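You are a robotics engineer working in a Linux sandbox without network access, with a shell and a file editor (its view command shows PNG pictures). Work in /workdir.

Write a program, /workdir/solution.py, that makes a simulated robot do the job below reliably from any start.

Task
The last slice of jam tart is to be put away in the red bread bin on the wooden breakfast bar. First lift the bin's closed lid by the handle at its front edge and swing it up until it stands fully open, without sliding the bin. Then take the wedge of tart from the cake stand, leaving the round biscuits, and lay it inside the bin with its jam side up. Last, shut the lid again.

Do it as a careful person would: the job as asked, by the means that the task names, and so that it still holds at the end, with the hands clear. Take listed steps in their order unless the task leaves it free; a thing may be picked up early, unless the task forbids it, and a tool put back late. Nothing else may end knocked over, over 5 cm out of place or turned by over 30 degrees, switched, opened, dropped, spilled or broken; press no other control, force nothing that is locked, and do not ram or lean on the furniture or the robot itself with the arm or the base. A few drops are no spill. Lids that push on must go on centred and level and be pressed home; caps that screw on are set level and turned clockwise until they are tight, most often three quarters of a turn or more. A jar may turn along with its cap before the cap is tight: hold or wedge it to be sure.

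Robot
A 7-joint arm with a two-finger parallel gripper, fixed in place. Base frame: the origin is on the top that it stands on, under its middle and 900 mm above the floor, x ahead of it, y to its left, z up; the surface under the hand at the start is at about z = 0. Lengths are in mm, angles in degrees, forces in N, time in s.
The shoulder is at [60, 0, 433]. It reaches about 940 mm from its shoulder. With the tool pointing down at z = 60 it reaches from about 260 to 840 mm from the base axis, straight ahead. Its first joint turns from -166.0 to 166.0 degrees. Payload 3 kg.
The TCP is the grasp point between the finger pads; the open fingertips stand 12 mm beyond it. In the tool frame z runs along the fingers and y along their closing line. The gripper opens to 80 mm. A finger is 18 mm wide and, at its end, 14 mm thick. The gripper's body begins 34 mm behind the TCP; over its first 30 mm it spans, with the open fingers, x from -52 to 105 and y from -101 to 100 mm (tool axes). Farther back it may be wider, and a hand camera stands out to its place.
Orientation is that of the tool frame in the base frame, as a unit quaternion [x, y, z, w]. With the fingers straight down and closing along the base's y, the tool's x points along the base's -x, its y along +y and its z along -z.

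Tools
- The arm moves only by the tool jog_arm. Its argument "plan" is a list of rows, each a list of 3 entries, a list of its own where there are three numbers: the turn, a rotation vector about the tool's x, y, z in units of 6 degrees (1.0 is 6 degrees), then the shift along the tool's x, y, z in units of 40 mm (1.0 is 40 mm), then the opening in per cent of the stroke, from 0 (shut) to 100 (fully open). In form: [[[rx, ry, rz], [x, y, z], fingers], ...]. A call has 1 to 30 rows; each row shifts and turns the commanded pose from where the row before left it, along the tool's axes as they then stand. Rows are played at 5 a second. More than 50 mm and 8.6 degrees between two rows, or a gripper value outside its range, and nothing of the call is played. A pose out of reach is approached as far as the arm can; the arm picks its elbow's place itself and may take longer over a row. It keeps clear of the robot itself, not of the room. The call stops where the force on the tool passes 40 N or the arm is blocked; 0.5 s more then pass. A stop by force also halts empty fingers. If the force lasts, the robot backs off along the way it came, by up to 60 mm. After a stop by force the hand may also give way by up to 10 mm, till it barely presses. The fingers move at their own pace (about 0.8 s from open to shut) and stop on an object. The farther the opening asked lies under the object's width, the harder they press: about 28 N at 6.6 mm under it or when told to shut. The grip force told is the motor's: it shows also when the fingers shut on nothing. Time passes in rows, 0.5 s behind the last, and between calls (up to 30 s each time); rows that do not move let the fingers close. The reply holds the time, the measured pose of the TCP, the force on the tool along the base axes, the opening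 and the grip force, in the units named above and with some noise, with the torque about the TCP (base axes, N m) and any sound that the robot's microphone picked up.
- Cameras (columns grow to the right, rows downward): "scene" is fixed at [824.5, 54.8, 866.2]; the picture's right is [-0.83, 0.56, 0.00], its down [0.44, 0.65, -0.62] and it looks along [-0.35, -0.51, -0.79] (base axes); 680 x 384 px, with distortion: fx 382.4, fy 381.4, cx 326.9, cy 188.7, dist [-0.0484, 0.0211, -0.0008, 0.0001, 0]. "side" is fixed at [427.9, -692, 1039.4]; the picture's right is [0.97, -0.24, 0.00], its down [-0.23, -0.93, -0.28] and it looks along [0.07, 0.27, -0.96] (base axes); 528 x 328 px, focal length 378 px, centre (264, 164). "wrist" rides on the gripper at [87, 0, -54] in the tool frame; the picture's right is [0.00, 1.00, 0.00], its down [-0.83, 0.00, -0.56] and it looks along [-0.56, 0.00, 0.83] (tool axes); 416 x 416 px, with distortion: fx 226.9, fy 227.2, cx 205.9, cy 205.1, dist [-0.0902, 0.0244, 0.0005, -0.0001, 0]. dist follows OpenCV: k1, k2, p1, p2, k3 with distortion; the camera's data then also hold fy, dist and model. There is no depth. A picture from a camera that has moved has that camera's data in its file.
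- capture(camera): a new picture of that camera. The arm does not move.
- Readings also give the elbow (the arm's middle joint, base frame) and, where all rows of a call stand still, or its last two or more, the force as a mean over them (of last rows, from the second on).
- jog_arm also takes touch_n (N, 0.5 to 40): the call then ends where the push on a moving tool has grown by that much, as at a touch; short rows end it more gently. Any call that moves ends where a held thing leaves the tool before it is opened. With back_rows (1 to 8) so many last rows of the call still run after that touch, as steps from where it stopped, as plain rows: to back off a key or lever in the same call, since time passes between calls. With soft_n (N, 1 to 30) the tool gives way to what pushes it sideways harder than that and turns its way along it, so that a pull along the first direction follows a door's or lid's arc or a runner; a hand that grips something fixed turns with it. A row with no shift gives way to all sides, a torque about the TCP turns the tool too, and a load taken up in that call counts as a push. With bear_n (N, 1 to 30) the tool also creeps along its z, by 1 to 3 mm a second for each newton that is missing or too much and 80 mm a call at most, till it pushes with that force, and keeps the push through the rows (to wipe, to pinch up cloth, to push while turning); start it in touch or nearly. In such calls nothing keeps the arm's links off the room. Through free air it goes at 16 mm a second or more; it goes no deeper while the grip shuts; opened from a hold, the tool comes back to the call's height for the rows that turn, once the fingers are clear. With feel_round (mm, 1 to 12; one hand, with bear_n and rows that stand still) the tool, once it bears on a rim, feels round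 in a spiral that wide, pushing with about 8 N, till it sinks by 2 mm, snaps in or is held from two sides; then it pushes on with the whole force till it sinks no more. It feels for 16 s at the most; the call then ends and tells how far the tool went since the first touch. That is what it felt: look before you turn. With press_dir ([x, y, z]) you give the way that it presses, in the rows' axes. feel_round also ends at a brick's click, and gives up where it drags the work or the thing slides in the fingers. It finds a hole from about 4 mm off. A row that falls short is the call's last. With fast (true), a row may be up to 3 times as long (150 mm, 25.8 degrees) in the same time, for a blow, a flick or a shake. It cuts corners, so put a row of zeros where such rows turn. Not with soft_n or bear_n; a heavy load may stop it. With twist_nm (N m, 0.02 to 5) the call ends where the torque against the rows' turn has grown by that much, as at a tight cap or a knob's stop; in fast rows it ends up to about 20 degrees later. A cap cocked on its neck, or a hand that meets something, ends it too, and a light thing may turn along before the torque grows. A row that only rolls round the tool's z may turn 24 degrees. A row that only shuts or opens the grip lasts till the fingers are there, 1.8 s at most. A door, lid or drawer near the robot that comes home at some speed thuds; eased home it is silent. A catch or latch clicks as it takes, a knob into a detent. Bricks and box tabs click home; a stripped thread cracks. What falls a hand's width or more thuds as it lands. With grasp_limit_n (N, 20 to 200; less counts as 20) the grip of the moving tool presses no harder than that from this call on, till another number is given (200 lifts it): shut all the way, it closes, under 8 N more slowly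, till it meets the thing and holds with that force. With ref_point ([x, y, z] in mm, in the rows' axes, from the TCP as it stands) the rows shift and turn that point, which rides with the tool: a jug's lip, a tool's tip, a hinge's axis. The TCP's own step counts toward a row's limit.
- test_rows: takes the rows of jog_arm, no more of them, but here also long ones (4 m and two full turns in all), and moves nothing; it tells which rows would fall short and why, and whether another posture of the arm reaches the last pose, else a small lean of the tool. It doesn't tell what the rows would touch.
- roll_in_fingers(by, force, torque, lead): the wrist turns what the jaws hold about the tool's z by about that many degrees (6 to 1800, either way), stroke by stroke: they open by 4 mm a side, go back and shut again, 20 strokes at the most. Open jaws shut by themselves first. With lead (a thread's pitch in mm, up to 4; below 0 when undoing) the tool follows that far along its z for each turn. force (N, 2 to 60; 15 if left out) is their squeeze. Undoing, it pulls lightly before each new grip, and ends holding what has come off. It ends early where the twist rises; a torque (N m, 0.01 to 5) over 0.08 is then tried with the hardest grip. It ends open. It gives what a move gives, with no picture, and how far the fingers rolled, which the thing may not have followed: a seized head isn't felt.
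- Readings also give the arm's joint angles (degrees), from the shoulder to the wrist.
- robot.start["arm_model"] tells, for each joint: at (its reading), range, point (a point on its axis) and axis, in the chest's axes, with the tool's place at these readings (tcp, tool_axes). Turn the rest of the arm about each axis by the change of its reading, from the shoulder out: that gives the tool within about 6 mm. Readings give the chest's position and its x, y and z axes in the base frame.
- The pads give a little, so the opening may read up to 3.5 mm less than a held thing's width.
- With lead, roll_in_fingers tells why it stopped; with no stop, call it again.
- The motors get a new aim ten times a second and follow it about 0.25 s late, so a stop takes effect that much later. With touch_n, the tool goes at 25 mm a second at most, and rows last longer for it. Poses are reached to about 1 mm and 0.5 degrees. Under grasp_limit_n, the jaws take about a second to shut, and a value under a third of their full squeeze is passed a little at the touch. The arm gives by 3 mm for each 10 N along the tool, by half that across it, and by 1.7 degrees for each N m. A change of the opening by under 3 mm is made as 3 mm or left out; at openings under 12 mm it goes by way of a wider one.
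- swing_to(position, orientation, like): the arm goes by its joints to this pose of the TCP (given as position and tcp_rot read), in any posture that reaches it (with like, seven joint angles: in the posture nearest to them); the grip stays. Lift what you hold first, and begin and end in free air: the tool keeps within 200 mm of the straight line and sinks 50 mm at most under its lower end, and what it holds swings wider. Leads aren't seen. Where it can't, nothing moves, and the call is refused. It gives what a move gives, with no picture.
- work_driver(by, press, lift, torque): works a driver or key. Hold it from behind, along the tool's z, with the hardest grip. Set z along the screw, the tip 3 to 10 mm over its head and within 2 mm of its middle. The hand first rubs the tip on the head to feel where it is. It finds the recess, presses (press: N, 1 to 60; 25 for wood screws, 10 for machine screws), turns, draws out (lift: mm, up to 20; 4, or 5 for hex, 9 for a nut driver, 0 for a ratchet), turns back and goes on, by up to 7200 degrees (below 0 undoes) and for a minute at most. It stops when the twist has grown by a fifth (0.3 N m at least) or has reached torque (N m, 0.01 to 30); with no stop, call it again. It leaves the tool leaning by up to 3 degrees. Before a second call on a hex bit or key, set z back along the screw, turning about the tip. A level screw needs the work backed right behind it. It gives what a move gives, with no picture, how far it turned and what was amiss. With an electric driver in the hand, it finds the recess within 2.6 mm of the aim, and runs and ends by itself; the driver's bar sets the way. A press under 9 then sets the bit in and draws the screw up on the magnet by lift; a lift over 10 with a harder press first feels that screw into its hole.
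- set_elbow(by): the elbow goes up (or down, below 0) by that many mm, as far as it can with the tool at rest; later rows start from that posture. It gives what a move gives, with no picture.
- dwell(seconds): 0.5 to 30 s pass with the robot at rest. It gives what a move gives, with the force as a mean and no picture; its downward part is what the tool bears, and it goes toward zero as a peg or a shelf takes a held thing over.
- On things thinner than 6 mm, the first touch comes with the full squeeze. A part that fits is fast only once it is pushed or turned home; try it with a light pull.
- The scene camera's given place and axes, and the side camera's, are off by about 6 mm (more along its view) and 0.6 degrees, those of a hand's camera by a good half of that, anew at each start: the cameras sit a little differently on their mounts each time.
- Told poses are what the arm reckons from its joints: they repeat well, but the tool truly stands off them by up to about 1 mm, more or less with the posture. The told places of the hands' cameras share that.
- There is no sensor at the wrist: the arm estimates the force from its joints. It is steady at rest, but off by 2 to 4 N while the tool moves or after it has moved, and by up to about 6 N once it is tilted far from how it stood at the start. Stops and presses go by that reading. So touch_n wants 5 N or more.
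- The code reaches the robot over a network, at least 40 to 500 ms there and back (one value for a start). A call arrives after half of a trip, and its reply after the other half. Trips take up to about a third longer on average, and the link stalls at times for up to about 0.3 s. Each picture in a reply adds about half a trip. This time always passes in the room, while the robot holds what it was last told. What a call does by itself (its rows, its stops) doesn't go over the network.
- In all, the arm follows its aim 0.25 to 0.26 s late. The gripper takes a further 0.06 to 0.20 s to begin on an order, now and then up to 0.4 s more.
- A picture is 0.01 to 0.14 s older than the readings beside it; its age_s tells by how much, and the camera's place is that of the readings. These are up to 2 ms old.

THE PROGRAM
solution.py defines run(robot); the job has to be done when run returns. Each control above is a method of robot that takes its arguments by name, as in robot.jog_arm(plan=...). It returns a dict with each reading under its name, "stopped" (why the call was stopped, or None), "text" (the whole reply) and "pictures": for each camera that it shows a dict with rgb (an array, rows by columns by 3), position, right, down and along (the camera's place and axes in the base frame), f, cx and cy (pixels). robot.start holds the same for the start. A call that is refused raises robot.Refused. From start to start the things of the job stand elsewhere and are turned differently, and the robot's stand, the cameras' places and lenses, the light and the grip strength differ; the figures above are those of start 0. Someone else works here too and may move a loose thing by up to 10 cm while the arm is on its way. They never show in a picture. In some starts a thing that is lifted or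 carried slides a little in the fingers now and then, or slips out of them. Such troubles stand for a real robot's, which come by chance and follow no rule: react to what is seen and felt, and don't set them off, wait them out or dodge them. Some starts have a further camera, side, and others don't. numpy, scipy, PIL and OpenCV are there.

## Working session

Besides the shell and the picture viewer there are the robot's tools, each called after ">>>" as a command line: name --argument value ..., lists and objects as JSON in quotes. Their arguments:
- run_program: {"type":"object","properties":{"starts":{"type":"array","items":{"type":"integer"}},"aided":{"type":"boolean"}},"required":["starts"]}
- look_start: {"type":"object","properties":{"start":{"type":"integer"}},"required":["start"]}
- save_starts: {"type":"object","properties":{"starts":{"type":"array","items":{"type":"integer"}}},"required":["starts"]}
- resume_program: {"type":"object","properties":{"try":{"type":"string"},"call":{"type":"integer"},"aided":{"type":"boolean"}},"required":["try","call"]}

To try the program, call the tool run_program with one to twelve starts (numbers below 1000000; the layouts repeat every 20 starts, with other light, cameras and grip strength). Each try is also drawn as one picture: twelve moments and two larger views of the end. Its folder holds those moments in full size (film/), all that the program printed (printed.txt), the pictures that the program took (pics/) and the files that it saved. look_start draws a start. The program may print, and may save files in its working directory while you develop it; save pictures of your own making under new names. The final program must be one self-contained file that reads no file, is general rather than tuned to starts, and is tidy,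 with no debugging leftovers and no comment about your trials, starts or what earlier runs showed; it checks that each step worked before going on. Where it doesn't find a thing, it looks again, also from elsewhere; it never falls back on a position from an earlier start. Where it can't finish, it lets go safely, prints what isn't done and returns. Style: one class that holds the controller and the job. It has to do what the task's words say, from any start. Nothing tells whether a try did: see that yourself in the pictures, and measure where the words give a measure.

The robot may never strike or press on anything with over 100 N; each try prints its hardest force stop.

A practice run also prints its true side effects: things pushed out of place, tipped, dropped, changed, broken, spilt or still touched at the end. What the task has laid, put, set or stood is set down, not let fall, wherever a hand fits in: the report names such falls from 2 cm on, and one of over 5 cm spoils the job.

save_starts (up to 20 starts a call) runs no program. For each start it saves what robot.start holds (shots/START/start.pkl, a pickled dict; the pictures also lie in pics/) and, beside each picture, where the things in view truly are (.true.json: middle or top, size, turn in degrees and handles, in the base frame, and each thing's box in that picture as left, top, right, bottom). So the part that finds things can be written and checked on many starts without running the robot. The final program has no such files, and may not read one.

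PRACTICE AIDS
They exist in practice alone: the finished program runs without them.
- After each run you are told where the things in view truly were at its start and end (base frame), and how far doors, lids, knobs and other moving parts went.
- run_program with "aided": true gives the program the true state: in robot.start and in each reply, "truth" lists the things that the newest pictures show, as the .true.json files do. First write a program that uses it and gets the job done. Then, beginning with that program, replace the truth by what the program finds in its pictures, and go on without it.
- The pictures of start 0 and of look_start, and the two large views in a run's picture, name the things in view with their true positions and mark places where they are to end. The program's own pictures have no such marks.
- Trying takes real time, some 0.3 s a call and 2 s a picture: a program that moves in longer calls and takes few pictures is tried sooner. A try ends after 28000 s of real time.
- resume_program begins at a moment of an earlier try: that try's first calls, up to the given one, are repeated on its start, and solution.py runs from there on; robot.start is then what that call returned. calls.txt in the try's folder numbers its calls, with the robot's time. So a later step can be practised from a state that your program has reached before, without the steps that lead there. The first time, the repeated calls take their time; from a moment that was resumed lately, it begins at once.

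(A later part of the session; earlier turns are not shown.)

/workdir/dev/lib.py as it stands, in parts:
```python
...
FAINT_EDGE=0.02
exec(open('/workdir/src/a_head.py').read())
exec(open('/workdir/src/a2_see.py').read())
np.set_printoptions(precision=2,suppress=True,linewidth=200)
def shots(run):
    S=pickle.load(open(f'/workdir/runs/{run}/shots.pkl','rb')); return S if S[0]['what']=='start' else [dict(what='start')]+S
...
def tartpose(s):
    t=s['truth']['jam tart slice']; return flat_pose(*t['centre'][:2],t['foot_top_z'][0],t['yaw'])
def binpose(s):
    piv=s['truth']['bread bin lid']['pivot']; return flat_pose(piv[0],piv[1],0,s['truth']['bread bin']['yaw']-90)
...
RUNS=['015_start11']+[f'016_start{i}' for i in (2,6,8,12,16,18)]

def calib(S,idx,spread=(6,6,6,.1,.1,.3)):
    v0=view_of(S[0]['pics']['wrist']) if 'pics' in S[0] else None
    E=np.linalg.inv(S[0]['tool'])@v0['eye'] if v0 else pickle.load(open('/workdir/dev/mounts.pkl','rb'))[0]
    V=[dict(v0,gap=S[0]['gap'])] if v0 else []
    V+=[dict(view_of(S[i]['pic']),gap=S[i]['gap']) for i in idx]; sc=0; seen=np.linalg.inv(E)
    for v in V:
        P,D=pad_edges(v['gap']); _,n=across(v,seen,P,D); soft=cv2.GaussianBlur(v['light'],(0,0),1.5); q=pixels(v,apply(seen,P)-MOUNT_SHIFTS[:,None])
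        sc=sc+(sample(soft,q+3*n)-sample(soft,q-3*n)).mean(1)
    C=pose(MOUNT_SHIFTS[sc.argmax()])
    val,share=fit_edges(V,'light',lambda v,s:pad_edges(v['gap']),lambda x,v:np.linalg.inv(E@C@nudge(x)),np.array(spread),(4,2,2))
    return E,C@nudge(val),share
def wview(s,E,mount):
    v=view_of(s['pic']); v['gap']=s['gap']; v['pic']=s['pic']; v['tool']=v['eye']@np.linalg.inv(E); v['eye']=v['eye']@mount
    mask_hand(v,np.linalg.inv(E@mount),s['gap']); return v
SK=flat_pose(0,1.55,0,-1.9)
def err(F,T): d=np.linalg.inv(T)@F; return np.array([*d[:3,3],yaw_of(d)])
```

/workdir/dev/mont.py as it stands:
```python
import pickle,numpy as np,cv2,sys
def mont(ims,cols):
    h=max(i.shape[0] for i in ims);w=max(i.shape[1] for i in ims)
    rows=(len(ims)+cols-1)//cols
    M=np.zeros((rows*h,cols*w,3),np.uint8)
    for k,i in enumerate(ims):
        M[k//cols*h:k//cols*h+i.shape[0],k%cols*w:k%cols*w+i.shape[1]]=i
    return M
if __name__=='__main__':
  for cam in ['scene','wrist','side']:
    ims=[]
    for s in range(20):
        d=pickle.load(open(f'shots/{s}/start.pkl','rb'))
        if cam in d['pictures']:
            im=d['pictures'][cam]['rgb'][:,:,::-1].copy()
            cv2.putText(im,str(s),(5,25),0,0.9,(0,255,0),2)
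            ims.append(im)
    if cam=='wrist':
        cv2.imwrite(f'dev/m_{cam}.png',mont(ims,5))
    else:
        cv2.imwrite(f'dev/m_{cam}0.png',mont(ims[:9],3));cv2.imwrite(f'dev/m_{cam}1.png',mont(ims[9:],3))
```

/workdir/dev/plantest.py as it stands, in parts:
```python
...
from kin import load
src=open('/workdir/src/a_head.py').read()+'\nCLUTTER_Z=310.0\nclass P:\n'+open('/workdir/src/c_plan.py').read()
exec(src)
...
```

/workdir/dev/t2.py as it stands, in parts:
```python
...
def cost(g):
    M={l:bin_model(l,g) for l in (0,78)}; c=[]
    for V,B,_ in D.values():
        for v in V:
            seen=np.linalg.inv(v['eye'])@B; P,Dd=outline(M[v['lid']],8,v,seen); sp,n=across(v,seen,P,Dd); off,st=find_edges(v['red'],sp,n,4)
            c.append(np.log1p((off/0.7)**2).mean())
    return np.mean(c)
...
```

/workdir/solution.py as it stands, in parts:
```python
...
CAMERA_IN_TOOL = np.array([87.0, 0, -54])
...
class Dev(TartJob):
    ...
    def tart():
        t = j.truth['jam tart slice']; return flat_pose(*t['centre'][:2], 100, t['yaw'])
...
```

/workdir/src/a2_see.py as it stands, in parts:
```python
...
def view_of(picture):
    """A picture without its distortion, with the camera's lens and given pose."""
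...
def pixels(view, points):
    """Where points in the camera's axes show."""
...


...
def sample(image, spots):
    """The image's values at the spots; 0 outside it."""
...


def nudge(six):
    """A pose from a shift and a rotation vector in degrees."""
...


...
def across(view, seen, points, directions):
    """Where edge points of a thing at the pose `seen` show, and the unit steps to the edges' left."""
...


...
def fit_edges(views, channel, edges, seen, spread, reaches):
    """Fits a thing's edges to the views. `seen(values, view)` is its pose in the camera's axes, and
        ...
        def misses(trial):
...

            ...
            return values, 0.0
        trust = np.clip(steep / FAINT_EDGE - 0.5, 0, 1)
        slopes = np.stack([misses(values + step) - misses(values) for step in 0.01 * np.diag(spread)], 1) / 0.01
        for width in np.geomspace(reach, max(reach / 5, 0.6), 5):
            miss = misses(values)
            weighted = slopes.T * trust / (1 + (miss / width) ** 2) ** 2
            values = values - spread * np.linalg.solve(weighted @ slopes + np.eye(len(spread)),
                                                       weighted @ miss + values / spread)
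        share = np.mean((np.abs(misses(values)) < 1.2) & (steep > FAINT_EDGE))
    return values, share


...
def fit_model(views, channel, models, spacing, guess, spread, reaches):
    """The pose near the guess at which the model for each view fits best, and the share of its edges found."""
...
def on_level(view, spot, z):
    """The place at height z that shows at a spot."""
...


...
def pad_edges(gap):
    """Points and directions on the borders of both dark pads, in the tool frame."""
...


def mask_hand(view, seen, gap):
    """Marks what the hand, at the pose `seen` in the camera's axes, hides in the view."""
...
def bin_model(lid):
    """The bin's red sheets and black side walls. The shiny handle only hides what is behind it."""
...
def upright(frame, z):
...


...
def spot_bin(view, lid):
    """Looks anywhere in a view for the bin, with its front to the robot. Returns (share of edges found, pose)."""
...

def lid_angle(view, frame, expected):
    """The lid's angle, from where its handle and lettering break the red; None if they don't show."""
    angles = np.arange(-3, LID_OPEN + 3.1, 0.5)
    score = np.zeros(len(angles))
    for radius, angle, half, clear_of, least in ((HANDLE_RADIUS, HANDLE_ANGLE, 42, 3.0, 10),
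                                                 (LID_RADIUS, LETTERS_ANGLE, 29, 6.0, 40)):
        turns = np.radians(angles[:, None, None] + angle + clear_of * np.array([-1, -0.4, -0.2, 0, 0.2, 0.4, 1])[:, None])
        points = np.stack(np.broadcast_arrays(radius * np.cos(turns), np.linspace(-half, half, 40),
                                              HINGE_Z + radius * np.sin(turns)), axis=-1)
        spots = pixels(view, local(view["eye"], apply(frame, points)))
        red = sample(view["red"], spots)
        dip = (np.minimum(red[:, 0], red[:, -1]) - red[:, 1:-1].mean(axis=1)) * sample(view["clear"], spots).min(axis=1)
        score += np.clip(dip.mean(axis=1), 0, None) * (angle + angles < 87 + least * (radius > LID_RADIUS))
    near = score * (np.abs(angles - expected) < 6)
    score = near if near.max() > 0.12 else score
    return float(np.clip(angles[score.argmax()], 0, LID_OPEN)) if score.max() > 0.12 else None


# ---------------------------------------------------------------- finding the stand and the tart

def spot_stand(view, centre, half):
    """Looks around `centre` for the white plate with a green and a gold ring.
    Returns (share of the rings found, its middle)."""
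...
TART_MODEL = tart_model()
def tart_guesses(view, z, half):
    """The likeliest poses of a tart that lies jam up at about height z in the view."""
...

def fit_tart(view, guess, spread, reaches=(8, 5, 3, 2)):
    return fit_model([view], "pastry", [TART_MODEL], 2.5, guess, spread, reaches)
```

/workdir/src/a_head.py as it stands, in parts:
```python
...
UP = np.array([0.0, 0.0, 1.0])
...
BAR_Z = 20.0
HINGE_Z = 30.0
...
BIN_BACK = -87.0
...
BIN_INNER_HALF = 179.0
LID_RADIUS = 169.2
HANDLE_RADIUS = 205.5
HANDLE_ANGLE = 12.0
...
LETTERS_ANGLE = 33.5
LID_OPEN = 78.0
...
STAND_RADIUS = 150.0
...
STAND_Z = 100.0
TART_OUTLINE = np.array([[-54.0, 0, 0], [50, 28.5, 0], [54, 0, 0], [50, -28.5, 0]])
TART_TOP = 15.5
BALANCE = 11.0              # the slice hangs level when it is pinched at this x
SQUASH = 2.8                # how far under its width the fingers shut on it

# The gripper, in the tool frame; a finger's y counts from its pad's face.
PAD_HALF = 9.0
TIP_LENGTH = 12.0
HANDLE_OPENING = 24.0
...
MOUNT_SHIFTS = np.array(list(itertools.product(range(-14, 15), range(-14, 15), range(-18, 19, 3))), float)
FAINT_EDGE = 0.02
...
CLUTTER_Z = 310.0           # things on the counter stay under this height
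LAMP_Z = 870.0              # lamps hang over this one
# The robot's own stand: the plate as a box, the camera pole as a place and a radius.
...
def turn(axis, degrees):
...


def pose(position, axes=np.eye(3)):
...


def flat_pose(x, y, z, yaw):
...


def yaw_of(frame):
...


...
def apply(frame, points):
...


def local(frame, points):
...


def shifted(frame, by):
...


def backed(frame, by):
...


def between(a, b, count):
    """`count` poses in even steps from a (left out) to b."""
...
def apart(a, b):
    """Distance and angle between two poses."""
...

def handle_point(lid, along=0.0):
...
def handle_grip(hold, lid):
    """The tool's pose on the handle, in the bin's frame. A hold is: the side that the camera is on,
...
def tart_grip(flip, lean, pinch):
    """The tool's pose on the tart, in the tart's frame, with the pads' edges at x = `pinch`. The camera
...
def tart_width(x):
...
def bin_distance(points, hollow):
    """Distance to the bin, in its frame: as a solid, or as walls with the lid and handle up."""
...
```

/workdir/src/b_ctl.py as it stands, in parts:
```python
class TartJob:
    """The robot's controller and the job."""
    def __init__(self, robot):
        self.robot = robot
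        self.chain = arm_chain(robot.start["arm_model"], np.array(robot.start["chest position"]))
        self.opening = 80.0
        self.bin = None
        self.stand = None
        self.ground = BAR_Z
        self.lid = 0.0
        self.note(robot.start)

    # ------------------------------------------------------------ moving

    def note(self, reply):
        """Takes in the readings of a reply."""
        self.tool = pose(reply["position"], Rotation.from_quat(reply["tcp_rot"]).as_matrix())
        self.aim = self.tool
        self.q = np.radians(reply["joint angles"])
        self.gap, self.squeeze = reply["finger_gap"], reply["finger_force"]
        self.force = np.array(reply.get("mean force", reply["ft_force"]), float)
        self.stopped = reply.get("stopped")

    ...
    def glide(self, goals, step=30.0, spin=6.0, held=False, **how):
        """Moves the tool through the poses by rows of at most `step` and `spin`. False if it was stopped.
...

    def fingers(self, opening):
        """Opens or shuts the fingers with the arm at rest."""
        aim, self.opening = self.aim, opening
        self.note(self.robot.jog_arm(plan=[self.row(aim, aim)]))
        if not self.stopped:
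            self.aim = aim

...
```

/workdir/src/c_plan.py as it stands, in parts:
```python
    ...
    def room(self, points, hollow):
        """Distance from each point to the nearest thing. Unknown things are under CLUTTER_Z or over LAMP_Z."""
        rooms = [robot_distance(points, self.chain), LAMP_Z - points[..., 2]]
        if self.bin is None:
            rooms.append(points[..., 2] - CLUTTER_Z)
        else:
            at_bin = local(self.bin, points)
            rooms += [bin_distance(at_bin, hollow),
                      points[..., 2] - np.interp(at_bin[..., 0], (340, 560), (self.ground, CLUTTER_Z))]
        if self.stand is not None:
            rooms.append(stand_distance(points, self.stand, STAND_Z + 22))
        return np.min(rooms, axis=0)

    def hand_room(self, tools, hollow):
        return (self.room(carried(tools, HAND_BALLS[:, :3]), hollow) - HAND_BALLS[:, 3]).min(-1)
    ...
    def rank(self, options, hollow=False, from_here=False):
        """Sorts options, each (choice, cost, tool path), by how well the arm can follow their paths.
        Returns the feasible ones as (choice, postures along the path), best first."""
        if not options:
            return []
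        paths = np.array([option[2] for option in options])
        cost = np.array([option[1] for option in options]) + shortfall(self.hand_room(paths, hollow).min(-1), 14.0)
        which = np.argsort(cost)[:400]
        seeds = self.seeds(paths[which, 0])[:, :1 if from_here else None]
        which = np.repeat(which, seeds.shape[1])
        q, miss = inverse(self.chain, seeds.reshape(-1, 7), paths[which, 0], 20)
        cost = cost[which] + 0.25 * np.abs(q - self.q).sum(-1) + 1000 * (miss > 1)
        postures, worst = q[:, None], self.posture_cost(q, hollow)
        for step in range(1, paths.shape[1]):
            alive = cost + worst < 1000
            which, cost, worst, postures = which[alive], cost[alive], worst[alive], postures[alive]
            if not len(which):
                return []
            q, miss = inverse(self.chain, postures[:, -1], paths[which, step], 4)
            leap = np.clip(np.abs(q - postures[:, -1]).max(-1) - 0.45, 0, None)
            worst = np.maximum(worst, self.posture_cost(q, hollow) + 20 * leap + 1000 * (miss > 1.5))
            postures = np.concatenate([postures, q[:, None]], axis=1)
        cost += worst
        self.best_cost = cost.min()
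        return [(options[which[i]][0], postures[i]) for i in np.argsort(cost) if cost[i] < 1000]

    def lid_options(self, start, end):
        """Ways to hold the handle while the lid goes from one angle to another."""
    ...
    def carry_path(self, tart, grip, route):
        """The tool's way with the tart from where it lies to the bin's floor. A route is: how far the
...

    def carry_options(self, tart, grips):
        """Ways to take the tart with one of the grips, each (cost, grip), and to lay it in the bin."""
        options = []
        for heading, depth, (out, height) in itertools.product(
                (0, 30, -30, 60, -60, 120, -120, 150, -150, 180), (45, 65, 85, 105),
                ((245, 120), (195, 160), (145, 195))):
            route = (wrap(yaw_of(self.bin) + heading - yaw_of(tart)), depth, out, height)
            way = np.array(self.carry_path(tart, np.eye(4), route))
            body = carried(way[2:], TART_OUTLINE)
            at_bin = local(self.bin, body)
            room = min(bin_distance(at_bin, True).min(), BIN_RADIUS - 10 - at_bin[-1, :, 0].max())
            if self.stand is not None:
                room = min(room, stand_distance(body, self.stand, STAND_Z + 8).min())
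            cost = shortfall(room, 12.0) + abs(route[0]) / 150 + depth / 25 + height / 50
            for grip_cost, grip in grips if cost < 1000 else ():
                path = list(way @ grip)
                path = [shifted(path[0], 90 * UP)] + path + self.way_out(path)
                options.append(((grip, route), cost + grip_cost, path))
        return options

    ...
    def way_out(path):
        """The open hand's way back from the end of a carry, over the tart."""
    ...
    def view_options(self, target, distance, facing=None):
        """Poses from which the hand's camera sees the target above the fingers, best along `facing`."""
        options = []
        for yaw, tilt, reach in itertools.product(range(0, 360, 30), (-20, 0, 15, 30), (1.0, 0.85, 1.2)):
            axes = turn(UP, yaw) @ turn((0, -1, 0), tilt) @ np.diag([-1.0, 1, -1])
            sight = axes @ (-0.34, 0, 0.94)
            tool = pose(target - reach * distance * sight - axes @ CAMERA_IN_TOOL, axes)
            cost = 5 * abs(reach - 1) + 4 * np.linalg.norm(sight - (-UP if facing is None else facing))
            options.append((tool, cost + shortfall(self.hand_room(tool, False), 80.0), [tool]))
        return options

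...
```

```bash
cd /workdir; cat > dev/t9.py <<'EOF'
exec(open('/workdir/dev/lib.py').read())
for spread in ((6,6,6,.5,.5,.5),(6,6,6,.1,.1,.3),(6,6,6,.03,.03,.1)):
  print(spread); EB=[];ET=[]
  for r in RUNS:
    S=shots(r); E,M,sh=calib(S,(1,2),spread); V=[wview(s,E,M) for s in S[1:4]]; B=binpose(S[1]); m=bin_model(0)
    e=[err(fit_model(V[:k],'red',[m]*k,8,B@pose((5,5,0)),(10,10,.3,.03,.03,2),(12,6,3,2))[0],B)[[0,1,3]] for k in (1,3)]
    E,M,sh=calib(S,(1,2,3,4,5,6,7),spread); t=[]
    for i in (5,6,7,8,9):
        T=tartpose(S[i])@SK; F,s2=fit_tart(wview(S[i],E,M),T@nudge(np.array([2,-2,0,0,0,2])),(5,5,.5,.1,.1,5)); t.append([*err(F,T),s2])
    EB.append(np.ravel(e)); ET.append(t)
  print(' bin',np.mean(EB,0),np.std(EB,0)); ET=np.array(ET)
  for k in range(5): print(' tart',k,ET[:,k].mean(0),ET[:,k].std(0),ET[:,k,4].min().round(2))
for r in RUNS:
    S=shots(r); E,M,sh=calib(S,(1,2,3)); print(r,M[:3,3],round(sh,2),'lid',[(round(s['truth']['bread bin lid']['now']),lid_angle(wview(s,E,M),binpose(s),40)) for s in S[1:] if s['what']=='bin'])
    out=[]
    for i in (5,6,7,15,16):
        if i>=len(S): continue
        v=wview(S[i],E,M); T=tartpose(S[i])@SK; t0=time.time(); res=[]
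        for G in tart_guesses(v,T[2,3],220):
            F,s2=fit_tart(v,G,(8,8,.5,.1,.1,8)); res.append((round(float(s2),2),int(apart(F,T)[0])))
        out.append(res)
    print('   ',*out,round(time.time()-t0,2))
EOF
python3 dev/t9.py
```

```text
(6, 6, 6, 0.5, 0.5, 0.5)
 bin [2.33 0.13 0.26 0.95 0.61 0.17] [0.85 0.89 0.44 0.56 1.34 0.35]
 tart 0 [-1.09 -0.25 -0.11 -0.02  0.82] [1.35 0.52 0.05 0.49 0.03] 0.76
 tart 1 [-0.08 -0.17 -0.46 -0.08  0.88] [1.13 0.4  0.2  0.33 0.02] 0.85
 tart 2 [-0.14 -0.16 -0.17 -0.    0.83] [1.08 0.36 0.35 0.35 0.06] 0.7
 tart 3 [-0.29 -0.11  0.14 -0.04  0.78] [1.02 0.34 0.24 0.31 0.05] 0.7
 tart 4 [ 0.52 -0.64  0.11  0.45  0.45] [1.31 0.64 0.39 0.64 0.17] 0.23
(6, 6, 6, 0.1, 0.1, 0.3)
 bin [ 1.55  0.21  0.16  0.74  1.26 -0.01] [1.72 1.04 0.42 0.54 1.45 0.37]
 tart 0 [-1.34 -0.29 -0.12 -0.03  0.81] [1.49 0.53 0.04 0.48 0.03] 0.76
 tart 1 [-0.07 -0.16 -0.45 -0.11  0.88] [1.31 0.39 0.22 0.31 0.03] 0.85
 tart 2 [-0.15 -0.15 -0.16 -0.04  0.83] [1.11 0.35 0.39 0.31 0.06] 0.7
 tart 3 [-0.32 -0.1   0.16 -0.08  0.78] [1.03 0.36 0.28 0.25 0.05] 0.69
 tart 4 [ 0.34 -0.6   0.15  0.41  0.46] [1.34 0.61 0.39 0.61 0.17] 0.24
(6, 6, 6, 0.03, 0.03, 0.1)
 bin [ 1.51  0.24  0.16  0.72  1.28 -0.02] [1.76 1.14 0.42 0.55 1.43 0.39]
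 tart 0 [-1.32 -0.21 -0.12 -0.05  0.81] [1.57 0.57 0.04 0.47 0.03] 0.76
 tart 1 [-0.06 -0.16 -0.45 -0.13  0.88] [1.34 0.38 0.22 0.3  0.03] 0.85
 tart 2 [-0.15 -0.15 -0.16 -0.05  0.83] [1.12 0.35 0.39 0.3  0.06] 0.7
 tart 3 [-0.32 -0.1   0.17 -0.09  0.78] [1.03 0.36 0.28 0.24 0.05] 0.7
 tart 4 [ 0.36 -0.6   0.16  0.39  0.46] [1.38 0.61 0.39 0.61 0.16] 0.25
015_start11 [-4.44  0.36 -2.18] 0.96 lid [(0, 40.0), (0, 1.0), (0, 1.0), (78, 78.0), (78, 78.0), (78, 78.0), (0, 0.5)]
    [(0.79, 0), (0.19, 62), (0.19, 63), (0.22, 76)] [(0.85, 1), (0.12, 69), (0.19, 39), (0.19, 49)] [(0.87, 1), (0.18, 38), (0.16, 47), (0.08, 82)] [(0.16, 105), (0.45, 5), (0.06, 104), (0.05, 96)] [(0.59, 1), (0.2, 6), (0.2, 11), (0.18, 35)] 0.2
016_start2 [ 2.18 -3.47 -2.53] 0.97 lid [(0, 0.0), (0, 0.0), (0, 0.0), (78, 78.0), (78, 78.0), (78, 78.0), (0, 0.0)]
    [(0.8, 2), (0.12, 109), (0.19, 61), (0.19, 62)] [(0.9, 1), (0.09, 105), (0.15, 16), (0.08, 99)] [(0.87, 0), (0.2, 36), (0.08, 133), (0.07, 123)] [(0.6, 0), (0.31, 36), (0.15, 36), (0.07, 50)] [(0.23, 269), (0.15, 310), (0.12, 279), (0.07, 195)] 0.2
016_start6 [ 4.01 -0.74  9.44] 1.0 lid [(0, 0.0), (0, 0.0), (0, 0.0), (78, 78.0), (78, 78.0), (78, 78.0), (0, 0.0)]
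    [(0.83, 0), (0.11, 110), (0.21, 63), (0.16, 69)] [(0.9, 1), (0.15, 302), (0.13, 68), (0.18, 38)] [(0.89, 0), (0.15, 21), (0.16, 39), (0.2, 42)] [(0.68, 2), (0.28, 42), (0.25, 10), (0.28, 50)] [(0.17, 302), (0.17, 277), (0.21, 265), (0.09, 206)] 0.19
016_start8 [ 5.32 -0.12  8.15] 0.97 lid [(0, 0.0), (0, 0.0), (0, 0.0), (78, 78.0), (78, 78.0), (78, 78.0), (0, 0.0)]
    [(0.88, 4), (0.14, 202), (0.14, 154), (0.2, 89)] [(0.85, 2), (0.13, 94), (0.17, 89), (0.23, 143)] [(0.82, 2), (0.14, 99), (0.08, 56), (0.1, 66)] [(0.13, 430), (0.1, 476), (0.04, 441), (0.05, 416)] [(0.2, 554), (0.07, 698), (0.09, 628), (0.14, 693)] 0.19
016_start12 [-0.8  -0.18  4.04] 0.95 lid [(0, 0.0), (0, 0.0), (0, 0.0), (78, 78.0), (78, 78.0), (78, 78.0), (0, 0.0)]
    [(0.83, 0), (0.26, 65), (0.12, 109), (0.23, 64)] [(0.92, 0), (0.16, 38), (0.13, 67), (0.22, 45)] [(0.87, 0), (0.21, 184), (0.16, 37), (0.19, 41)] [(0.07, 221), (0.08, 264), (0.08, 286), (0.08, 365)] [(0.09, 453), (0.1, 492), (0.11, 402), (0.11, 381)] 0.18
016_start16 [ 1.34 -0.43  3.3 ] 0.98 lid [(0, 0.0), (0, 0.5), (0, 0.0), (78, 78.0), (78, 78.0), (78, 78.0), (0, 0.0)]
    [(0.81, 0), (0.17, 65), (0.24, 60), (0.1, 66)] [(0.84, 0), (0.21, 266), (0.1, 219), (0.14, 68)] [(0.79, 0), (0.17, 22), (0.16, 145), (0.27, 201)] [(0.2, 78), (0.11, 59), (0.16, 48), (0.06, 189)] [(0.67, 2), (0.17, 437), (0.1, 91), (0.12, 92)] 0.19
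016_start18 [ 4.85 -2.59  7.25] 0.98 lid [(0, 38.5), (0, 0.0), (0, 0.0), (78, 78.0), (78, 78.0), (78, 78.0), (0, 0.0)]
    [(0.76, 2), (0.16, 184), (0.15, 184), (0.1, 109)] [(0.88, 1), (0.15, 38), (0.1, 66), (0.11, 82)] [(0.7, 0), (0.3, 223), (0.12, 38), (0.28, 190)] [(0.55, 4), (0.19, 43), (0.15, 75), (0.14, 78)] [(0.21, 41), (0.11, 293), (0.18, 47), (0.15, 329)] 0.18
```

```bash
cd /workdir; python3 - <<'EOF'
s=open('src/a2_see.py').read()
s=s.replace("share = np.mean((np.abs(misses(values)) < 1.2) & (steep > FAINT_EDGE))","share = np.mean((np.abs(misses(values)) < 0.6 * reach) & (steep > FAINT_EDGE))")
a=s.index('def lid_angle'); b=s.index('# ---------------------------------------------------------------- finding the stand')
s=s[:a]+'''def lid_angle(view, frame, expected):
    """The lid's angle, from where its handle and lettering break the red; None if they don't show."""
    angles = np.arange(-3, LID_OPEN + 3.1, 0.5)

    def dip(radius, angle, clear_of, along):
        turns = np.radians(angles[:, None] + angle + clear_of * np.array([-1, -0.4, -0.2, 0, 0.2, 0.4, 1]))[..., None]
        points = np.broadcast_arrays(radius * np.cos(turns), along, HINGE_Z + radius * np.sin(turns))
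        spots = pixels(view, local(view["eye"], apply(frame, np.stack(points, axis=-1))))
        red, clear = sample(view["red"], spots), sample(view["clear"], spots).min(axis=1)
        return np.clip(((np.minimum(red[:, 0], red[:, -1]) - red[:, 1:-1].mean(axis=1)) * clear).mean(axis=1), 0, None)

    def mark(radius, angle, clear_of, half):
        beside = np.outer((1, -1), np.linspace(half + 20, half + 45, 10)).ravel()
        return dip(radius, angle, clear_of, np.linspace(-half, half, 40)) - dip(radius, angle, clear_of, beside)

    score = (mark(HANDLE_RADIUS, HANDLE_ANGLE, 3.0, 42)
             + mark(LID_RADIUS, LETTERS_ANGLE, 6.0, 29) * (angles + LETTERS_ANGLE < 85))
    score[np.abs(angles - expected) < 5] *= 1.5
    return float(np.clip(angles[score.argmax()], 0, LID_OPEN)) if score.max() > 0.12 else None


'''+s[b:]
a=s.index('def fit_tart')
s=s[:a]+'''def fit_tart(view, guess, spread):
    """The tart's pose near a guess, and the share of its edges that were found."""
    closeness = max(1.0, 0.7 * view["lens"][0, 0] / apart(view["eye"], guess)[0])
    return fit_model([view], "pastry", [TART_MODEL], 2.5, guess, spread, closeness * np.array([8, 5, 3, 2]))
'''
open('src/a2_see.py','w').write(s)

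s=open('src/a_head.py').read()
s=s.replace('''SQUASH = 2.8                # how far under its width the fingers shut on it
''','''SQUASH = 2.8                # how far under its width the fingers shut on it
# Ways to grip it: (cost, flip, lean), see tart_grip.
TART_GRIPS = [(1, 1, 0), (0, 1, 12), (1, -1, 0), (1, -1, 12), (0.5, -1, -12), (1, 1, -12), (3, -1, 32), (3, 1, -32)]
''')
open('src/a_head.py','w').write(s)

s=open('src/b_ctl.py').read()
a=s.index('        self.opening = 80.0'); b=s.index('    # ------------------------------------------------------------ moving')
s=s[:a]+'''        self.note(robot.start)
        self.opening = 80.0
        self.cameras = list(robot.start["pictures"])
        self.camera = np.linalg.inv(self.tool) @ view_of(robot.start["pictures"]["wrist"])["eye"]
        self.mount = np.eye(4)      # from the hand camera's given pose to its true one
        self.pad_views, self.pad_scores = [], 0.0
        self.bin, self.bin_views, self.lid = None, [], 0.0
        self.stand = None
        self.tart = None
        self.ground = BAR_Z

'''+s[b:]
s=s.replace('''    def fingers(self, opening):''','''    def remaining(self, goals):
        """The goals that still lie ahead after a stop on the way through them."""
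        nearest = int(np.argmin([apart(self.tool, goal)[0] for goal in goals]))
        if nearest + 1 < len(goals):
            nearest += apart(self.tool, goals[nearest + 1])[0] <= apart(goals[nearest], goals[nearest + 1])[0]
        return goals[nearest:]

    def feel(self, goals, step, touch, held=False):
        """Moves gently through the poses. A touch is tried again; False if the tool then gets no farther."""
        for attempt in range(6):
            before = self.tool
            if self.glide(goals, step=step, held=held, touch_n=touch):
                return True
            if apart(self.tool, goals[-1])[0] < 0.7:
                return True
            if attempt and apart(self.tool, before)[0] < 2.5:
                break
            goals = self.remaining(goals)
        return False

    def fingers(self, opening):''')
open('src/b_ctl.py','w').write(s)

s=open('src/c_plan.py').read()
s=s.replace('        self.best_cost = cost.min()\n','').replace('axes @ CAMERA_IN_TOOL','axes @ self.camera[:3, 3]')
s=s.replace('''            rooms += [bin_distance(at_bin, hollow),
                      points[..., 2] - np.interp(at_bin[..., 0], (340, 560), (self.ground, CLUTTER_Z))]
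        if self.stand is not None:
''','''            rooms += [bin_distance(at_bin, hollow),
                      points[..., 2] - np.interp(at_bin[..., 0], (340, 560), (self.ground, CLUTTER_Z))]
            if self.stand is not None:
                beyond = np.abs(at_bin[..., 1]) - abs(local(self.bin, self.stand)[1]) - STAND_RADIUS
                rooms.append(points[..., 2] - np.interp(beyond, (0, 80), (self.ground, BAR_CLUTTER_Z)))
        if self.stand is not None:
''')
s=s.replace('''    def carry_options(self, tart, grips):
        """Ways to take the tart with one of the grips, each (cost, grip), and to lay it in the bin."""
''','''    def carry_options(self, tart, pinch):
        """Ways to take the tart, pinched at that x, and to lay it in the bin."""
        grips = [(cost, tart_grip(flip, lean, pinch)) for cost, flip, lean in TART_GRIPS]
''')
open('src/c_plan.py','w').write(s)
s=open('src/a_head.py').read()
s=s.replace('''LAMP_Z = 870.0 ''','''BAR_CLUTTER_Z = 200.0       # those on the bar, past the stand, under this one
LAMP_Z = 870.0 ''')
open('src/a_head.py','w').write(s)
EOF
cat > src/d_look.py <<'EOF'

    # ------------------------------------------------------------ looking

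    def look(self, camera="wrist"):
        """A new view. One from the hand is corrected for the camera's seat and has the fingers masked."""
        view = view_of(self.robot.capture(camera=camera)["pictures"][camera])
        if camera == "wrist":
            if len(self.pad_views) < 9 and self.squeeze < 0.5:
                self.calibrate(dict(lens=view["lens"], light=view["light"], gap=self.gap))
            view["hand"] = view["eye"] @ np.linalg.inv(self.camera)
            view["eye"] = view["eye"] @ self.mount
            mask_hand(view, np.linalg.inv(self.camera @ self.mount), self.gap)
        return view

    def calibrate(self, view):
        """Works out how the hand's camera sits on its mount from where the finger pads show."""
        seen, (points, directions) = np.linalg.inv(self.camera), pad_edges(view["gap"])
        normals = across(view, seen, points, directions)[1]
        spots = pixels(view, apply(seen, points) - MOUNT_SHIFTS[:, None])
        soft = cv2.GaussianBlur(view["light"], (0, 0), 1.5)
        self.pad_scores += (sample(soft, spots + 3 * normals) - sample(soft, spots - 3 * normals)).mean(axis=1)
        self.pad_views.append(view)
        rough = pose(MOUNT_SHIFTS[self.pad_scores.argmax()])
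        values, share = fit_edges(self.pad_views, "light", lambda view, _: pad_edges(view["gap"]),
                                  lambda values, _: np.linalg.inv(self.camera @ rough @ nudge(values)),
                                  np.array([6, 6, 6, 0.4, 0.4, 0.4]), (4, 2, 2))
        if share > 0.5:
            self.mount = rough @ nudge(values)

    def look_from_above(self, target, distance, facing=None):
        """Takes the open hand to where its camera sees the target. False if it can't get there."""
        if self.opening < 80:
            self.fingers(80)
        return self.take_up(self.view_options(target, distance, facing), hollow=self.lid_is(LID_OPEN, 5)) is not None

    def survey(self, with_stand):
        """Finds the bin roughly, and the stand if asked: with all cameras, from here and then from elsewhere."""
        bin_found, stand_found = False, not with_stand
        for bearing in (None, 0, 50, -50, 100, -100):
            if bearing is not None and not self.look_from_above(turn(UP, bearing) @ (600, 0, STAND_Z), 520):
                continue
            views = [self.look(camera) for camera in self.cameras]
            if not bin_found:
                share, frame = max((spot_bin(view, self.lid) for view in views), key=lambda find: find[0])
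                if share > 0.6:
                    self.bin, self.bin_views, bin_found = frame, [], True
            if not stand_found:
                share, middle = max((spot_stand(view, (150, 0), 950) for view in views), key=lambda find: find[0])
                if share > 0.25:
                    self.stand, stand_found = middle, True
            if bin_found and stand_found:
                return
        raise RuntimeError("the cake stand was not found" if bin_found else "the bread bin was not found")

    def see_bin(self, view):
        """Refines the bin's pose and the lid's angle by a view from the hand. False if it isn't as expected."""
        def fit(views, guess):
            return fit_model(views, "red", [view["model"] for view in views], 8, guess,
                             (15, 15, 0.3, 0.03, 0.03, 4), (16, 8, 4, 2))

        view["model"] = bin_model(self.lid)
        frame, share = fit([view], self.bin)
        lid = lid_angle(view, frame, self.lid)
        if lid is None:
            return False
        if self.lid_is(lid, 3):
            lid = self.lid
        else:
            view["model"] = bin_model(lid)
            frame, share = fit([view], self.bin)
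        if share < 0.5:
            return False
        unmoved = apart(frame, self.bin)[0] < 8
        self.bin_views = self.bin_views[-3:] * bool(unmoved) + [view]
        self.bin, self.lid = upright(fit(self.bin_views, frame)[0], 0), lid
        return True

    def study_bin(self):
        """Measures the bin and its lid from above, searching anew if need be. Returns the view."""
        for distance in (420, 500, 360):
            self.look_from_above(apply(self.bin, (70, 0, 130)), distance, -self.bin[:3, :3] @ (0.55, 0, 0.83))
            view = self.look()
            if self.see_bin(view):
                return view
            self.survey(with_stand=False)
        raise RuntimeError("the bread bin could not be measured")

    def lid_is(self, angle, within):
        return abs(self.lid - angle) <= within

    def support(self, place):
        """The height of what lies under a place: the stand's plate, the bin's floor or the bar."""
        x, y, _ = local(self.bin, place)
        if np.linalg.norm(place[:2] - self.stand[:2]) < STAND_RADIUS - 10 and place[2] > STAND_Z - 30:
            return STAND_Z
        return HINGE_Z if BIN_BACK < x < LID_RADIUS and abs(y) < BIN_INNER_HALF else BAR_Z

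    def see_tart(self, view):
        """Finds the tart, lying jam up, where it was or anywhere else in the view. False if it doesn't show."""
        def fit(guess):
            frame, share = fit_tart(view, guess, (8, 8, 0.5, 0.1, 0.1, 8))
            return share, upright(frame, guess[2, 3])

        share, frame = (0.0, None) if self.tart is None else fit(self.tart)
        if share < 0.6:
            finds = [(share, frame)]
            for level in (STAND_Z, BAR_Z):
                for guess in tart_guesses(view, level, 260):
                    spot = pixels(view, local(view["eye"], apply(guess, TART_TOP * UP)))
                    floor = self.support(guess[:3, 3])
                    for z in (floor, 0.0) if floor == BAR_Z else (floor,):
                        finds.append(fit(flat_pose(*on_level(view, spot, z + TART_TOP)[:2], z, yaw_of(guess))))
            share, frame = max(finds, key=lambda find: find[0])
        if share > 0.45:
            self.tart = frame
        return share > 0.45

    def find_tart(self):
        """Looks for the tart where it was last seen, then on the stand, in the bin and around them."""
        into_bin = -self.bin[:3, :3] @ (0.6, 0, 0.8)
        side = np.sign(local(self.bin, self.stand)[1])
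        places = [(self.stand, None)] + [(apply(self.bin, place), into_bin) for place in (
            (90, 0, HINGE_Z), (230, side * 200, BAR_Z), (240, side * 420, BAR_Z), (200, -side * 150, BAR_Z))]
        if self.tart is not None:
            places.insert(0, (self.tart[:3, 3], None if self.tart[2, 3] == STAND_Z else into_bin))
        for distance in (320, 230):
            for place, facing in places:
                if self.look_from_above(place, distance, facing):
                    view = self.look()
                    share, middle = spot_stand(view, self.stand, 120)
                    if share > 0.4:
                        self.stand = middle
                    if self.see_tart(view):
                        return
        raise RuntimeError("the tart is nowhere to be seen with its jam side up")

    def see_held(self, held):
        """The tart's pose in the tool frame, near `held` or tipped about the pads. None if it is gone."""
        view = self.look()
        finds = [fit_tart(view, view["hand"] @ pose((0, 0, 0), turn((0, 1, 0), tip)) @ held, (3, 2, 3, 1, 6, 2))
                 for tip in (0, -12, 12, -24, 24)]
        frame, share = max(finds, key=lambda find: find[1])
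        return np.linalg.inv(view["hand"]) @ frame if share > 0.4 else None

    def tart_is_inside(self):
        """Whether the tart lies on the bin's floor, clear of the lid's way."""
        x, y, _ = local(self.bin, apply(self.tart, TART_OUTLINE)).T
        return self.tart[2, 3] == HINGE_Z and x.max() < LID_RADIUS - 10 and np.abs(y).max() < BIN_INNER_HALF
EOF
cat > src/e_job.py <<'EOF'

    # ------------------------------------------------------------ the lid

    def grasp_handle(self, hold):
        """Goes in from the stand-off, aiming anew by each picture, and shuts the fingers on the handle."""
        planned = self.bin @ handle_grip(hold, self.lid)
        self.opening = HANDLE_OPENING
        for back in (55, 0):
            if not self.see_bin(self.look()):
                return False
            grip = self.bin @ handle_grip(hold, self.lid)
            if apart(grip, planned)[0] > 25:
                return False
            if not (self.glide([backed(grip, back)]) if back else self.feel([grip], 5, 12)):
                return False
        self.wait(0.5)
        self.fingers(0)
        self.wait(0.5)
        return self.has_handle()

    def has_handle(self):
        return 5 < self.gap < 13 and self.squeeze > 8

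    def note_lid(self, hold):
        """Takes the lid's angle from where the fingers hold its handle."""
        x, _, z = local(self.bin, apply(self.tool, local(handle_grip(hold, 0), handle_point(0, hold[-1]))))
        self.lid = float(np.clip(np.degrees(np.arctan2(z - HINGE_Z, x)) - HANDLE_ANGLE, 0, LID_OPEN))

    def swing_lid(self, hold, end):
        """Leads the held lid round its hinge, slowly at the last, and eases it against its stop."""
        def grips(angles):
            return [self.bin @ handle_grip(hold, angle) for angle in angles]

        way = np.sign(end - self.lid)
        for short, slow in ((50, False), (30, False), (10, False), (2, True)):
            if way * (end - self.lid) > short + 1:
                goals = grips(np.linspace(self.lid, end - way * short, 9)[1:])
                arrived = self.feel(goals, 2.5, 10, held=True) if slow else self.glide(goals, held=True)
                self.note_lid(hold)
                if not arrived or not self.has_handle():
                    return
        for _ in range(3):
            self.glide(grips([end + 1.5 * way]), step=0.5, held=True, touch_n=6)
            self.note_lid(hold)
            if self.lid_is(end, 0.6) or not self.has_handle():
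                return

    def move_lid(self, end):
        """Takes the lid by its handle to the angle `end`. False if it doesn't get there."""
        for _ in range(3):
            hold = self.take_up(self.lid_options(self.lid, end))
            if hold is not None:
                stand_off = self.tool
                try:
                    if self.grasp_handle(hold):
                        self.swing_lid(hold, end)
                        stand_off = backed(self.tool, 90)
                finally:
                    self.fingers(HANDLE_OPENING)
                    self.glide(between(self.tool, stand_off, 4)[:1], step=8)
                    self.glide([stand_off])
            if hold is None or not self.see_bin(self.look()):
                self.study_bin()
            if self.lid_is(end, 1.5):
                return True
            if end == 0 and self.lid_is(5, 4):
                break
        return False

    # ------------------------------------------------------------ the tart

    def reach_tart(self, grip):
        """Lowers the open fingers round the tart, aiming anew by each picture. False if it isn't there."""
        planned = self.tart
        for height in (50, 23, 0):
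            if not self.see_tart(self.look()) or np.any(np.greater(apart(self.tart, planned), (15, 12))):
                return False
            goal = shifted(self.tart @ grip, height * UP)
            if not (self.glide([goal], step=12) if height else self.feel([goal], 3, 9)):
                return False
        return True

    def pinch_tart(self, width):
        """Shuts the fingers a little under the tart's width and lets them settle. False if nothing is held."""
        for deeper in (0, 1, 2):
            self.fingers(width - SQUASH - deeper)
            forces = []
            while len(forces) < 5 or (max(forces[-3:]) > 3.5 and len(forces) < 16):
                self.wait(0.5)
                forces.append(self.squeeze)
            if np.mean(forces[-3:]) > 0.7:
                return True
            self.fingers(self.opening + 3.3)
        return False

    def move_held(self, goals, step):
        """Carries the tart through the poses, going on after a stop unless it meets something."""
        for _ in range(4):
            if self.glide(goals, step=step, spin=3):
                return True
            if "force" in (self.stopped or "force") or "block" in self.stopped:
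                break
            goals = self.remaining(goals)
        return False

    def carry_tart(self, path):
        """Lifts the tart and, if it hangs level, carries it along the path. Returns by how much the pinch
        should move along the tart for another try, or None once it rests on the bin's floor."""
        taken = np.linalg.inv(path[0]) @ self.tart
        self.move_held(path[1:2], 4)
        held = self.see_held(taken)
        tips = None if held is None else apply(self.tool @ held, TART_OUTLINE)[:, 2]
        if held is None or tips.min() < self.tart[2, 3] + 11:
            self.move_held(path[:1], 4)
            return 0.0 if held is None else 3.0 * np.sign(tips[0] - tips[2])
        for first, last in ((2, 7), (7, 11), (11, 16)):
            sag = max(0.0, apply(self.tool @ taken, TART_OUTLINE)[:, 2].min()
                      - apply(self.tool @ held, TART_OUTLINE)[:, 2].min())
            if not self.move_held([shifted(goal, min(sag, 15) * UP) for goal in path[first:last]], 12):
                self.move_held(self.remaining(path[::-1]), 8)
                return 0.0
            self.tart = upright(self.tool @ held, self.support(self.tool[:3, 3]))
            held = self.see_held(held)
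            if held is None:
                return 0.0
        self.move_held(path[-1:], 2.5)
        self.tart = upright(self.tool @ held, HINGE_Z)
        return None

    def put_tart(self):
        """Takes the tart from where it lies and lays it in the bin."""
        pinch = BALANCE
        for _ in range(6):
            self.find_tart()
            self.ground = min(BAR_Z, self.tart[2, 3])
            choice = self.take_up(self.carry_options(self.tart, pinch), hollow=True)
            if choice is None:
                continue
            grip, route = choice
            wide = self.opening = tart_width(pinch) + 8
            shift = 0.0
            try:
                if self.reach_tart(grip):
                    taken = np.linalg.inv(self.tart) @ self.tool
                    if self.pinch_tart(tart_width(pinch + taken[0, 3] - grip[0, 3])):
                        path = self.carry_path(self.tart, taken, route)
                        shift = self.carry_tart(path)
            finally:
                self.fingers(wide + 2)
            if shift is None:
                self.glide(self.way_out(path), step=12)
                if not self.see_tart(self.look()):
                    self.find_tart()
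                if self.tart_is_inside():
                    return
            else:
                pinch = np.clip(pinch + shift, BALANCE - 6, BALANCE + 4)
                self.glide([shifted(self.tool, 30 * UP)], step=10)
        raise RuntimeError("the tart could not be carried over")

    # ------------------------------------------------------------ the whole job

    def run(self):
        steps = ["open the lid", "lay the tart in the bin", "shut the lid"]
        done = 0
        try:
            self.survey(with_stand=True)
            self.study_bin()
            for _ in range(2):
                done = 0
                if not self.move_lid(LID_OPEN):
                    raise RuntimeError("the lid does not stand fully open")
                done = 1
                self.put_tart()
                done = 2
                shut = self.move_lid(0.0)
                self.tart = None
                view = self.study_bin()
                if shut and self.lid_is(0, 1.5) and not self.see_tart(view):
                    print("Done: the tart lies in the bin and the lid is shut.")
                    return
            raise RuntimeError("the lid is not shut over the tart")
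        except (RuntimeError, self.robot.Refused) as trouble:
            print(f"Not done: {', '.join(steps[done:])} ({trouble}).")
EOF
cat > src/y_run.py <<'EOF'


def run(robot):
    TartJob(robot).run()
EOF
cat > src/z_dev.py <<'EOF'


import pickle, time, traceback
np.set_printoptions(precision=1, suppress=True, linewidth=200)
SK = flat_pose(0, 1.55, 0, -1.9)
class Dev(TartJob):
    truth = {}
    shots = []
    clock = 0
    def note(self, reply):
        super().note(reply); self.text = reply.get('text', ''); self.clock = reply.get('clock', 0)
        for t in reply.get('truth', []): self.truth[t['name']] = t
        if self.stopped: self.say('   stop:', self.stopped[:50], 'F', self.force)
        if 'sound' in self.text.lower() or 'heard' in self.text.lower(): self.say('   text:', self.text[-160:])
    def say(self, *a):
        with open('log.txt', 'a') as f: print(f'{self.clock:.0f}', *a, file=f)
    def look(self, camera='wrist'):
        cap = self.robot.capture; keep = {}
        r = cap(camera=camera)
        for t in r.get('truth', []): self.truth[t['name']] = t
        class R:
            def capture(s, camera): return r
        robot, self.robot = self.robot, R()
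        try: view = super().look(camera)
        finally: self.robot = robot
        self.shots.append(dict(what=camera, by=traceback.extract_stack()[-2].name, pic=r['pictures'][camera], tool=self.tool, gap=self.gap, squeeze=self.squeeze, camera=self.camera, mount=self.mount, bin=self.bin, tart=self.tart, lid=self.lid, stand=self.stand, clock=self.clock,
                               truth={k: v for k, v in self.truth.items() if k.startswith(('bread', 'jam', 'cake'))}))
        return view
    def tb(self):
        if 'bread bin' not in self.truth: return None
        piv = self.truth['bread bin lid']['pivot']; return flat_pose(piv[0], piv[1], 0, self.truth['bread bin']['yaw'] - 90)
    def tt(self):
        t = self.truth.get('jam tart slice'); return t and flat_pose(*t['centre'][:2], t['foot_top_z'][0], t['yaw']) @ SK
    def err(self, F, T):
        if T is None or F is None: return ''
        d = np.linalg.inv(T) @ F; return np.array([*d[:3, 3], yaw_of(d)])
    def see_bin(self, view):
        old = self.bin; ok = super().see_bin(view)
        self.say(f'#{len(self.shots)-1} bin', ok, 'lid', round(self.lid, 1), 'd', self.err(self.bin, old)[[0, 1, 3]], 'err', self.err(self.bin, self.tb()), self.truth.get('bread bin lid', {}).get('now', '')); return ok
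    def see_tart(self, view):
        old = self.tart; ok = super().see_tart(view)
        self.say(f'#{len(self.shots)-1} tart', ok, *(('sh', round(fit_tart(view, self.tart, (2, 2, .5, .1, .1, 2))[1], 2), 'd', self.err(self.tart, old), 'err', self.err(self.tart, self.tt())) if ok else ())); return ok
    def see_held(self, held):
        now = super().see_held(held)
        d = None if now is None else np.linalg.inv(held) @ now
        self.say(f'#{len(self.shots)-1} held', 'LOST' if d is None else (d[:3, 3], Rotation.from_matrix(d[:3, :3]).as_rotvec(degrees=True)), f'{self.gap}/{self.squeeze}', 'tilt', self.truth.get('jam tart slice', {}).get('tilt', '')); return now
    def take_up(self, options, hollow=False):
        c = super().take_up(options, hollow)
        if c is None: self.say('NO OPTION', traceback.extract_stack()[-2].name)
        elif isinstance(c, tuple) and len(c) == 5: self.say('hold', c)
        elif isinstance(c, tuple): self.say('grip', -np.sign(c[0][0, 0]), round(np.degrees(np.arcsin(c[0][0, 2]))), np.round(c[1]))
        return c
    def note_lid(self, hold):
        super().note_lid(hold); self.say(' lid', round(self.lid, 1), 'F', self.force, f'{self.gap}/{self.squeeze}')
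    def pinch_tart(self, width):
        self.trace = []; ok = super().pinch_tart(width)
        T = self.tt(); self.say('pinch', ok, 'W', round(width, 1), 'asked', round(self.opening, 1), 'hand', '' if T is None else local(T, self.tool[:3, 3]), ' '.join(self.trace)); self.trace = None; return ok
    trace = None
    def wait(self, seconds):
        super().wait(seconds)
        if self.trace is not None: self.trace.append(f'{self.gap}/{self.squeeze}')
    def fingers(self, opening):
        super().fingers(opening)
        if self.trace is not None: self.trace.append(f'[{opening:.1f}] {self.gap}/{self.squeeze}')
    def swing(self, goal):
        ok = super().swing(goal); d = np.degrees(self.q - goal)
        if not ok or abs(d).max() > 8: self.say('swing', ok, d, self.stopped)
        return ok
    def in_reach(self, goals):
        ok = super().in_reach(goals)
        if not ok: self.say('not in reach')
        return ok

def run(robot):
    job = Dev.__new__(Dev); job.__init__(robot)
    try: job.run()
    finally:
        job.say('mount', job.mount[:3, 3], Rotation.from_matrix(job.mount[:3, :3]).as_rotvec(degrees=True))
        pickle.dump(job.shots, open('shots.pkl', 'wb'))
EOF
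cat > build.sh <<'EOF'
#!/bin/sh
cd /workdir; cat src/a_head.py src/a2_see.py src/b_ctl.py src/c_plan.py src/d_look.py src/e_job.py src/${1:-y_run}.py > solution.py; python3 -c "import ast;ast.parse(open('solution.py').read())"; wc -l solution.py
EOF
chmod +x build.sh; ./build.sh z_dev; grep -h -o "stop[^F]*" runs/01[4-6]*/log.txt | cut -c1-80 | sort | uniq -c | sort -rn | head -5; grep -h "descent stop\|carry stopped" runs/01[56]*/log.txt | cut -c1-150 | head -8; sed -i 's/(4,2,2))/(4,2,2))/; s/spread=(6,6,6,.1,.1,.3)/spread=(6,6,6,.4,.4,.4)/' dev/lib.py; sed -i 's/for spread in .*/for spread in ((6,6,6,.4,.4,.4),):/' dev/t9.py; python3 dev/t9.py | grep -v '^    \['
```

```text
1278 solution.py
      4 stopped 
      3 stop 
      2 stopped in row 6: the force on the tool changed by as much a 
      2 stopped in row 20: the force on the tool changed by as much  lid -0.0
      2 stopped in row 1: the held thing left the tool; the commande 
descent stop F [-0.5 -0.7  1.5] 54.1/0.1  stopped in row 5: the force on the tool changed by as much a 
carry stopped F [-1.2 -1.6  1.4] 40.6/0.1  stopped in row 17: the held thing left the tool; the command 
descent stop F [-0.9  0.1  0. ] 53.6/0.1  stopped in row 6: the force on the tool changed by as much a 
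carry stopped F [-0.2  0.1 -0.8] 41.1/1.1  stopped in row 1: the held thing left the tool; the commande 
carry stopped F [ 0.6 -0.2 -1.1] 40.5/1.2  stopped in row 1: the held thing left the tool; the commande 
descent stop F [-1.5 -1.1  0.1] 53.7/0.1  stopped in row 6: the force on the tool changed by as much a 
carry stopped F [-0.8  0.2 -2. ] 40.9/0.3  stopped in row 4: the held thing left the tool; the commande 
(6, 6, 6, 0.4, 0.4, 0.4)
 bin [2.15 0.2  0.24 0.84 0.92 0.11] [0.96 0.88 0.43 0.56 1.58 0.35]
 tart 0 [-1.15 -0.29 -0.11 -0.02  0.82] [1.35 0.49 0.05 0.49 0.03] 0.76
 tart 1 [-0.08 -0.17 -0.46 -0.08  0.88] [1.16 0.4  0.21 0.33 0.03] 0.85
 tart 2 [-0.15 -0.16 -0.17 -0.01  0.85] [1.1  0.36 0.36 0.34 0.06] 0.74
 tart 3 [-0.29 -0.12  0.15 -0.05  0.84] [0.99 0.34 0.26 0.3  0.04] 0.76
 tart 4 [-0.4  -0.17  0.03 -0.02  0.68] [0.71 0.43 0.48 0.38 0.07] 0.55
015_start11 [-4.23  0.5  -2.25] 0.96 lid [(0, 0.0), (0, 1.0), (0, 1.0), (78, 78.0), (78, 78.0), (78, 78.0), (0, 0.5)]
016_start2 [ 2.08 -3.13 -2.68] 0.97 lid [(0, 0.0), (0, 0.0), (0, 0.0), (78, 78.0), (78, 78.0), (78, 78.0), (0, 0.0)]
016_start6 [ 3.77 -0.47  9.3 ] 1.0 lid [(0, 0.0), (0, 0.5), (0, 0.0), (78, 78.0), (78, 78.0), (78, 78.0), (0, 0.0)]
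016_start8 [ 5.45 -0.2   8.2 ] 0.97 lid [(0, 0.0), (0, 0.0), (0, 0.0), (78, 78.0), (78, 78.0), (78, 78.0), (0, 0.0)]
016_start12 [-0.97 -0.19  4.05] 0.95 lid [(0, 0.0), (0, 0.0), (0, 0.0), (78, 78.0), (78, 78.0), (78, 78.0), (0, 0.0)]
016_start16 [ 0.84 -0.52  3.33] 0.98 lid [(0, 0.0), (0, 0.5), (0, 0.0), (78, 78.0), (78, 78.0), (78, 78.0), (0, 0.0)]
016_start18 [ 4.85 -2.61  7.26] 0.98 lid [(0, 0.0), (0, 0.0), (0, 0.0), (78, 78.0), (78, 78.0), (78, 78.0), (0, 0.0)]
```

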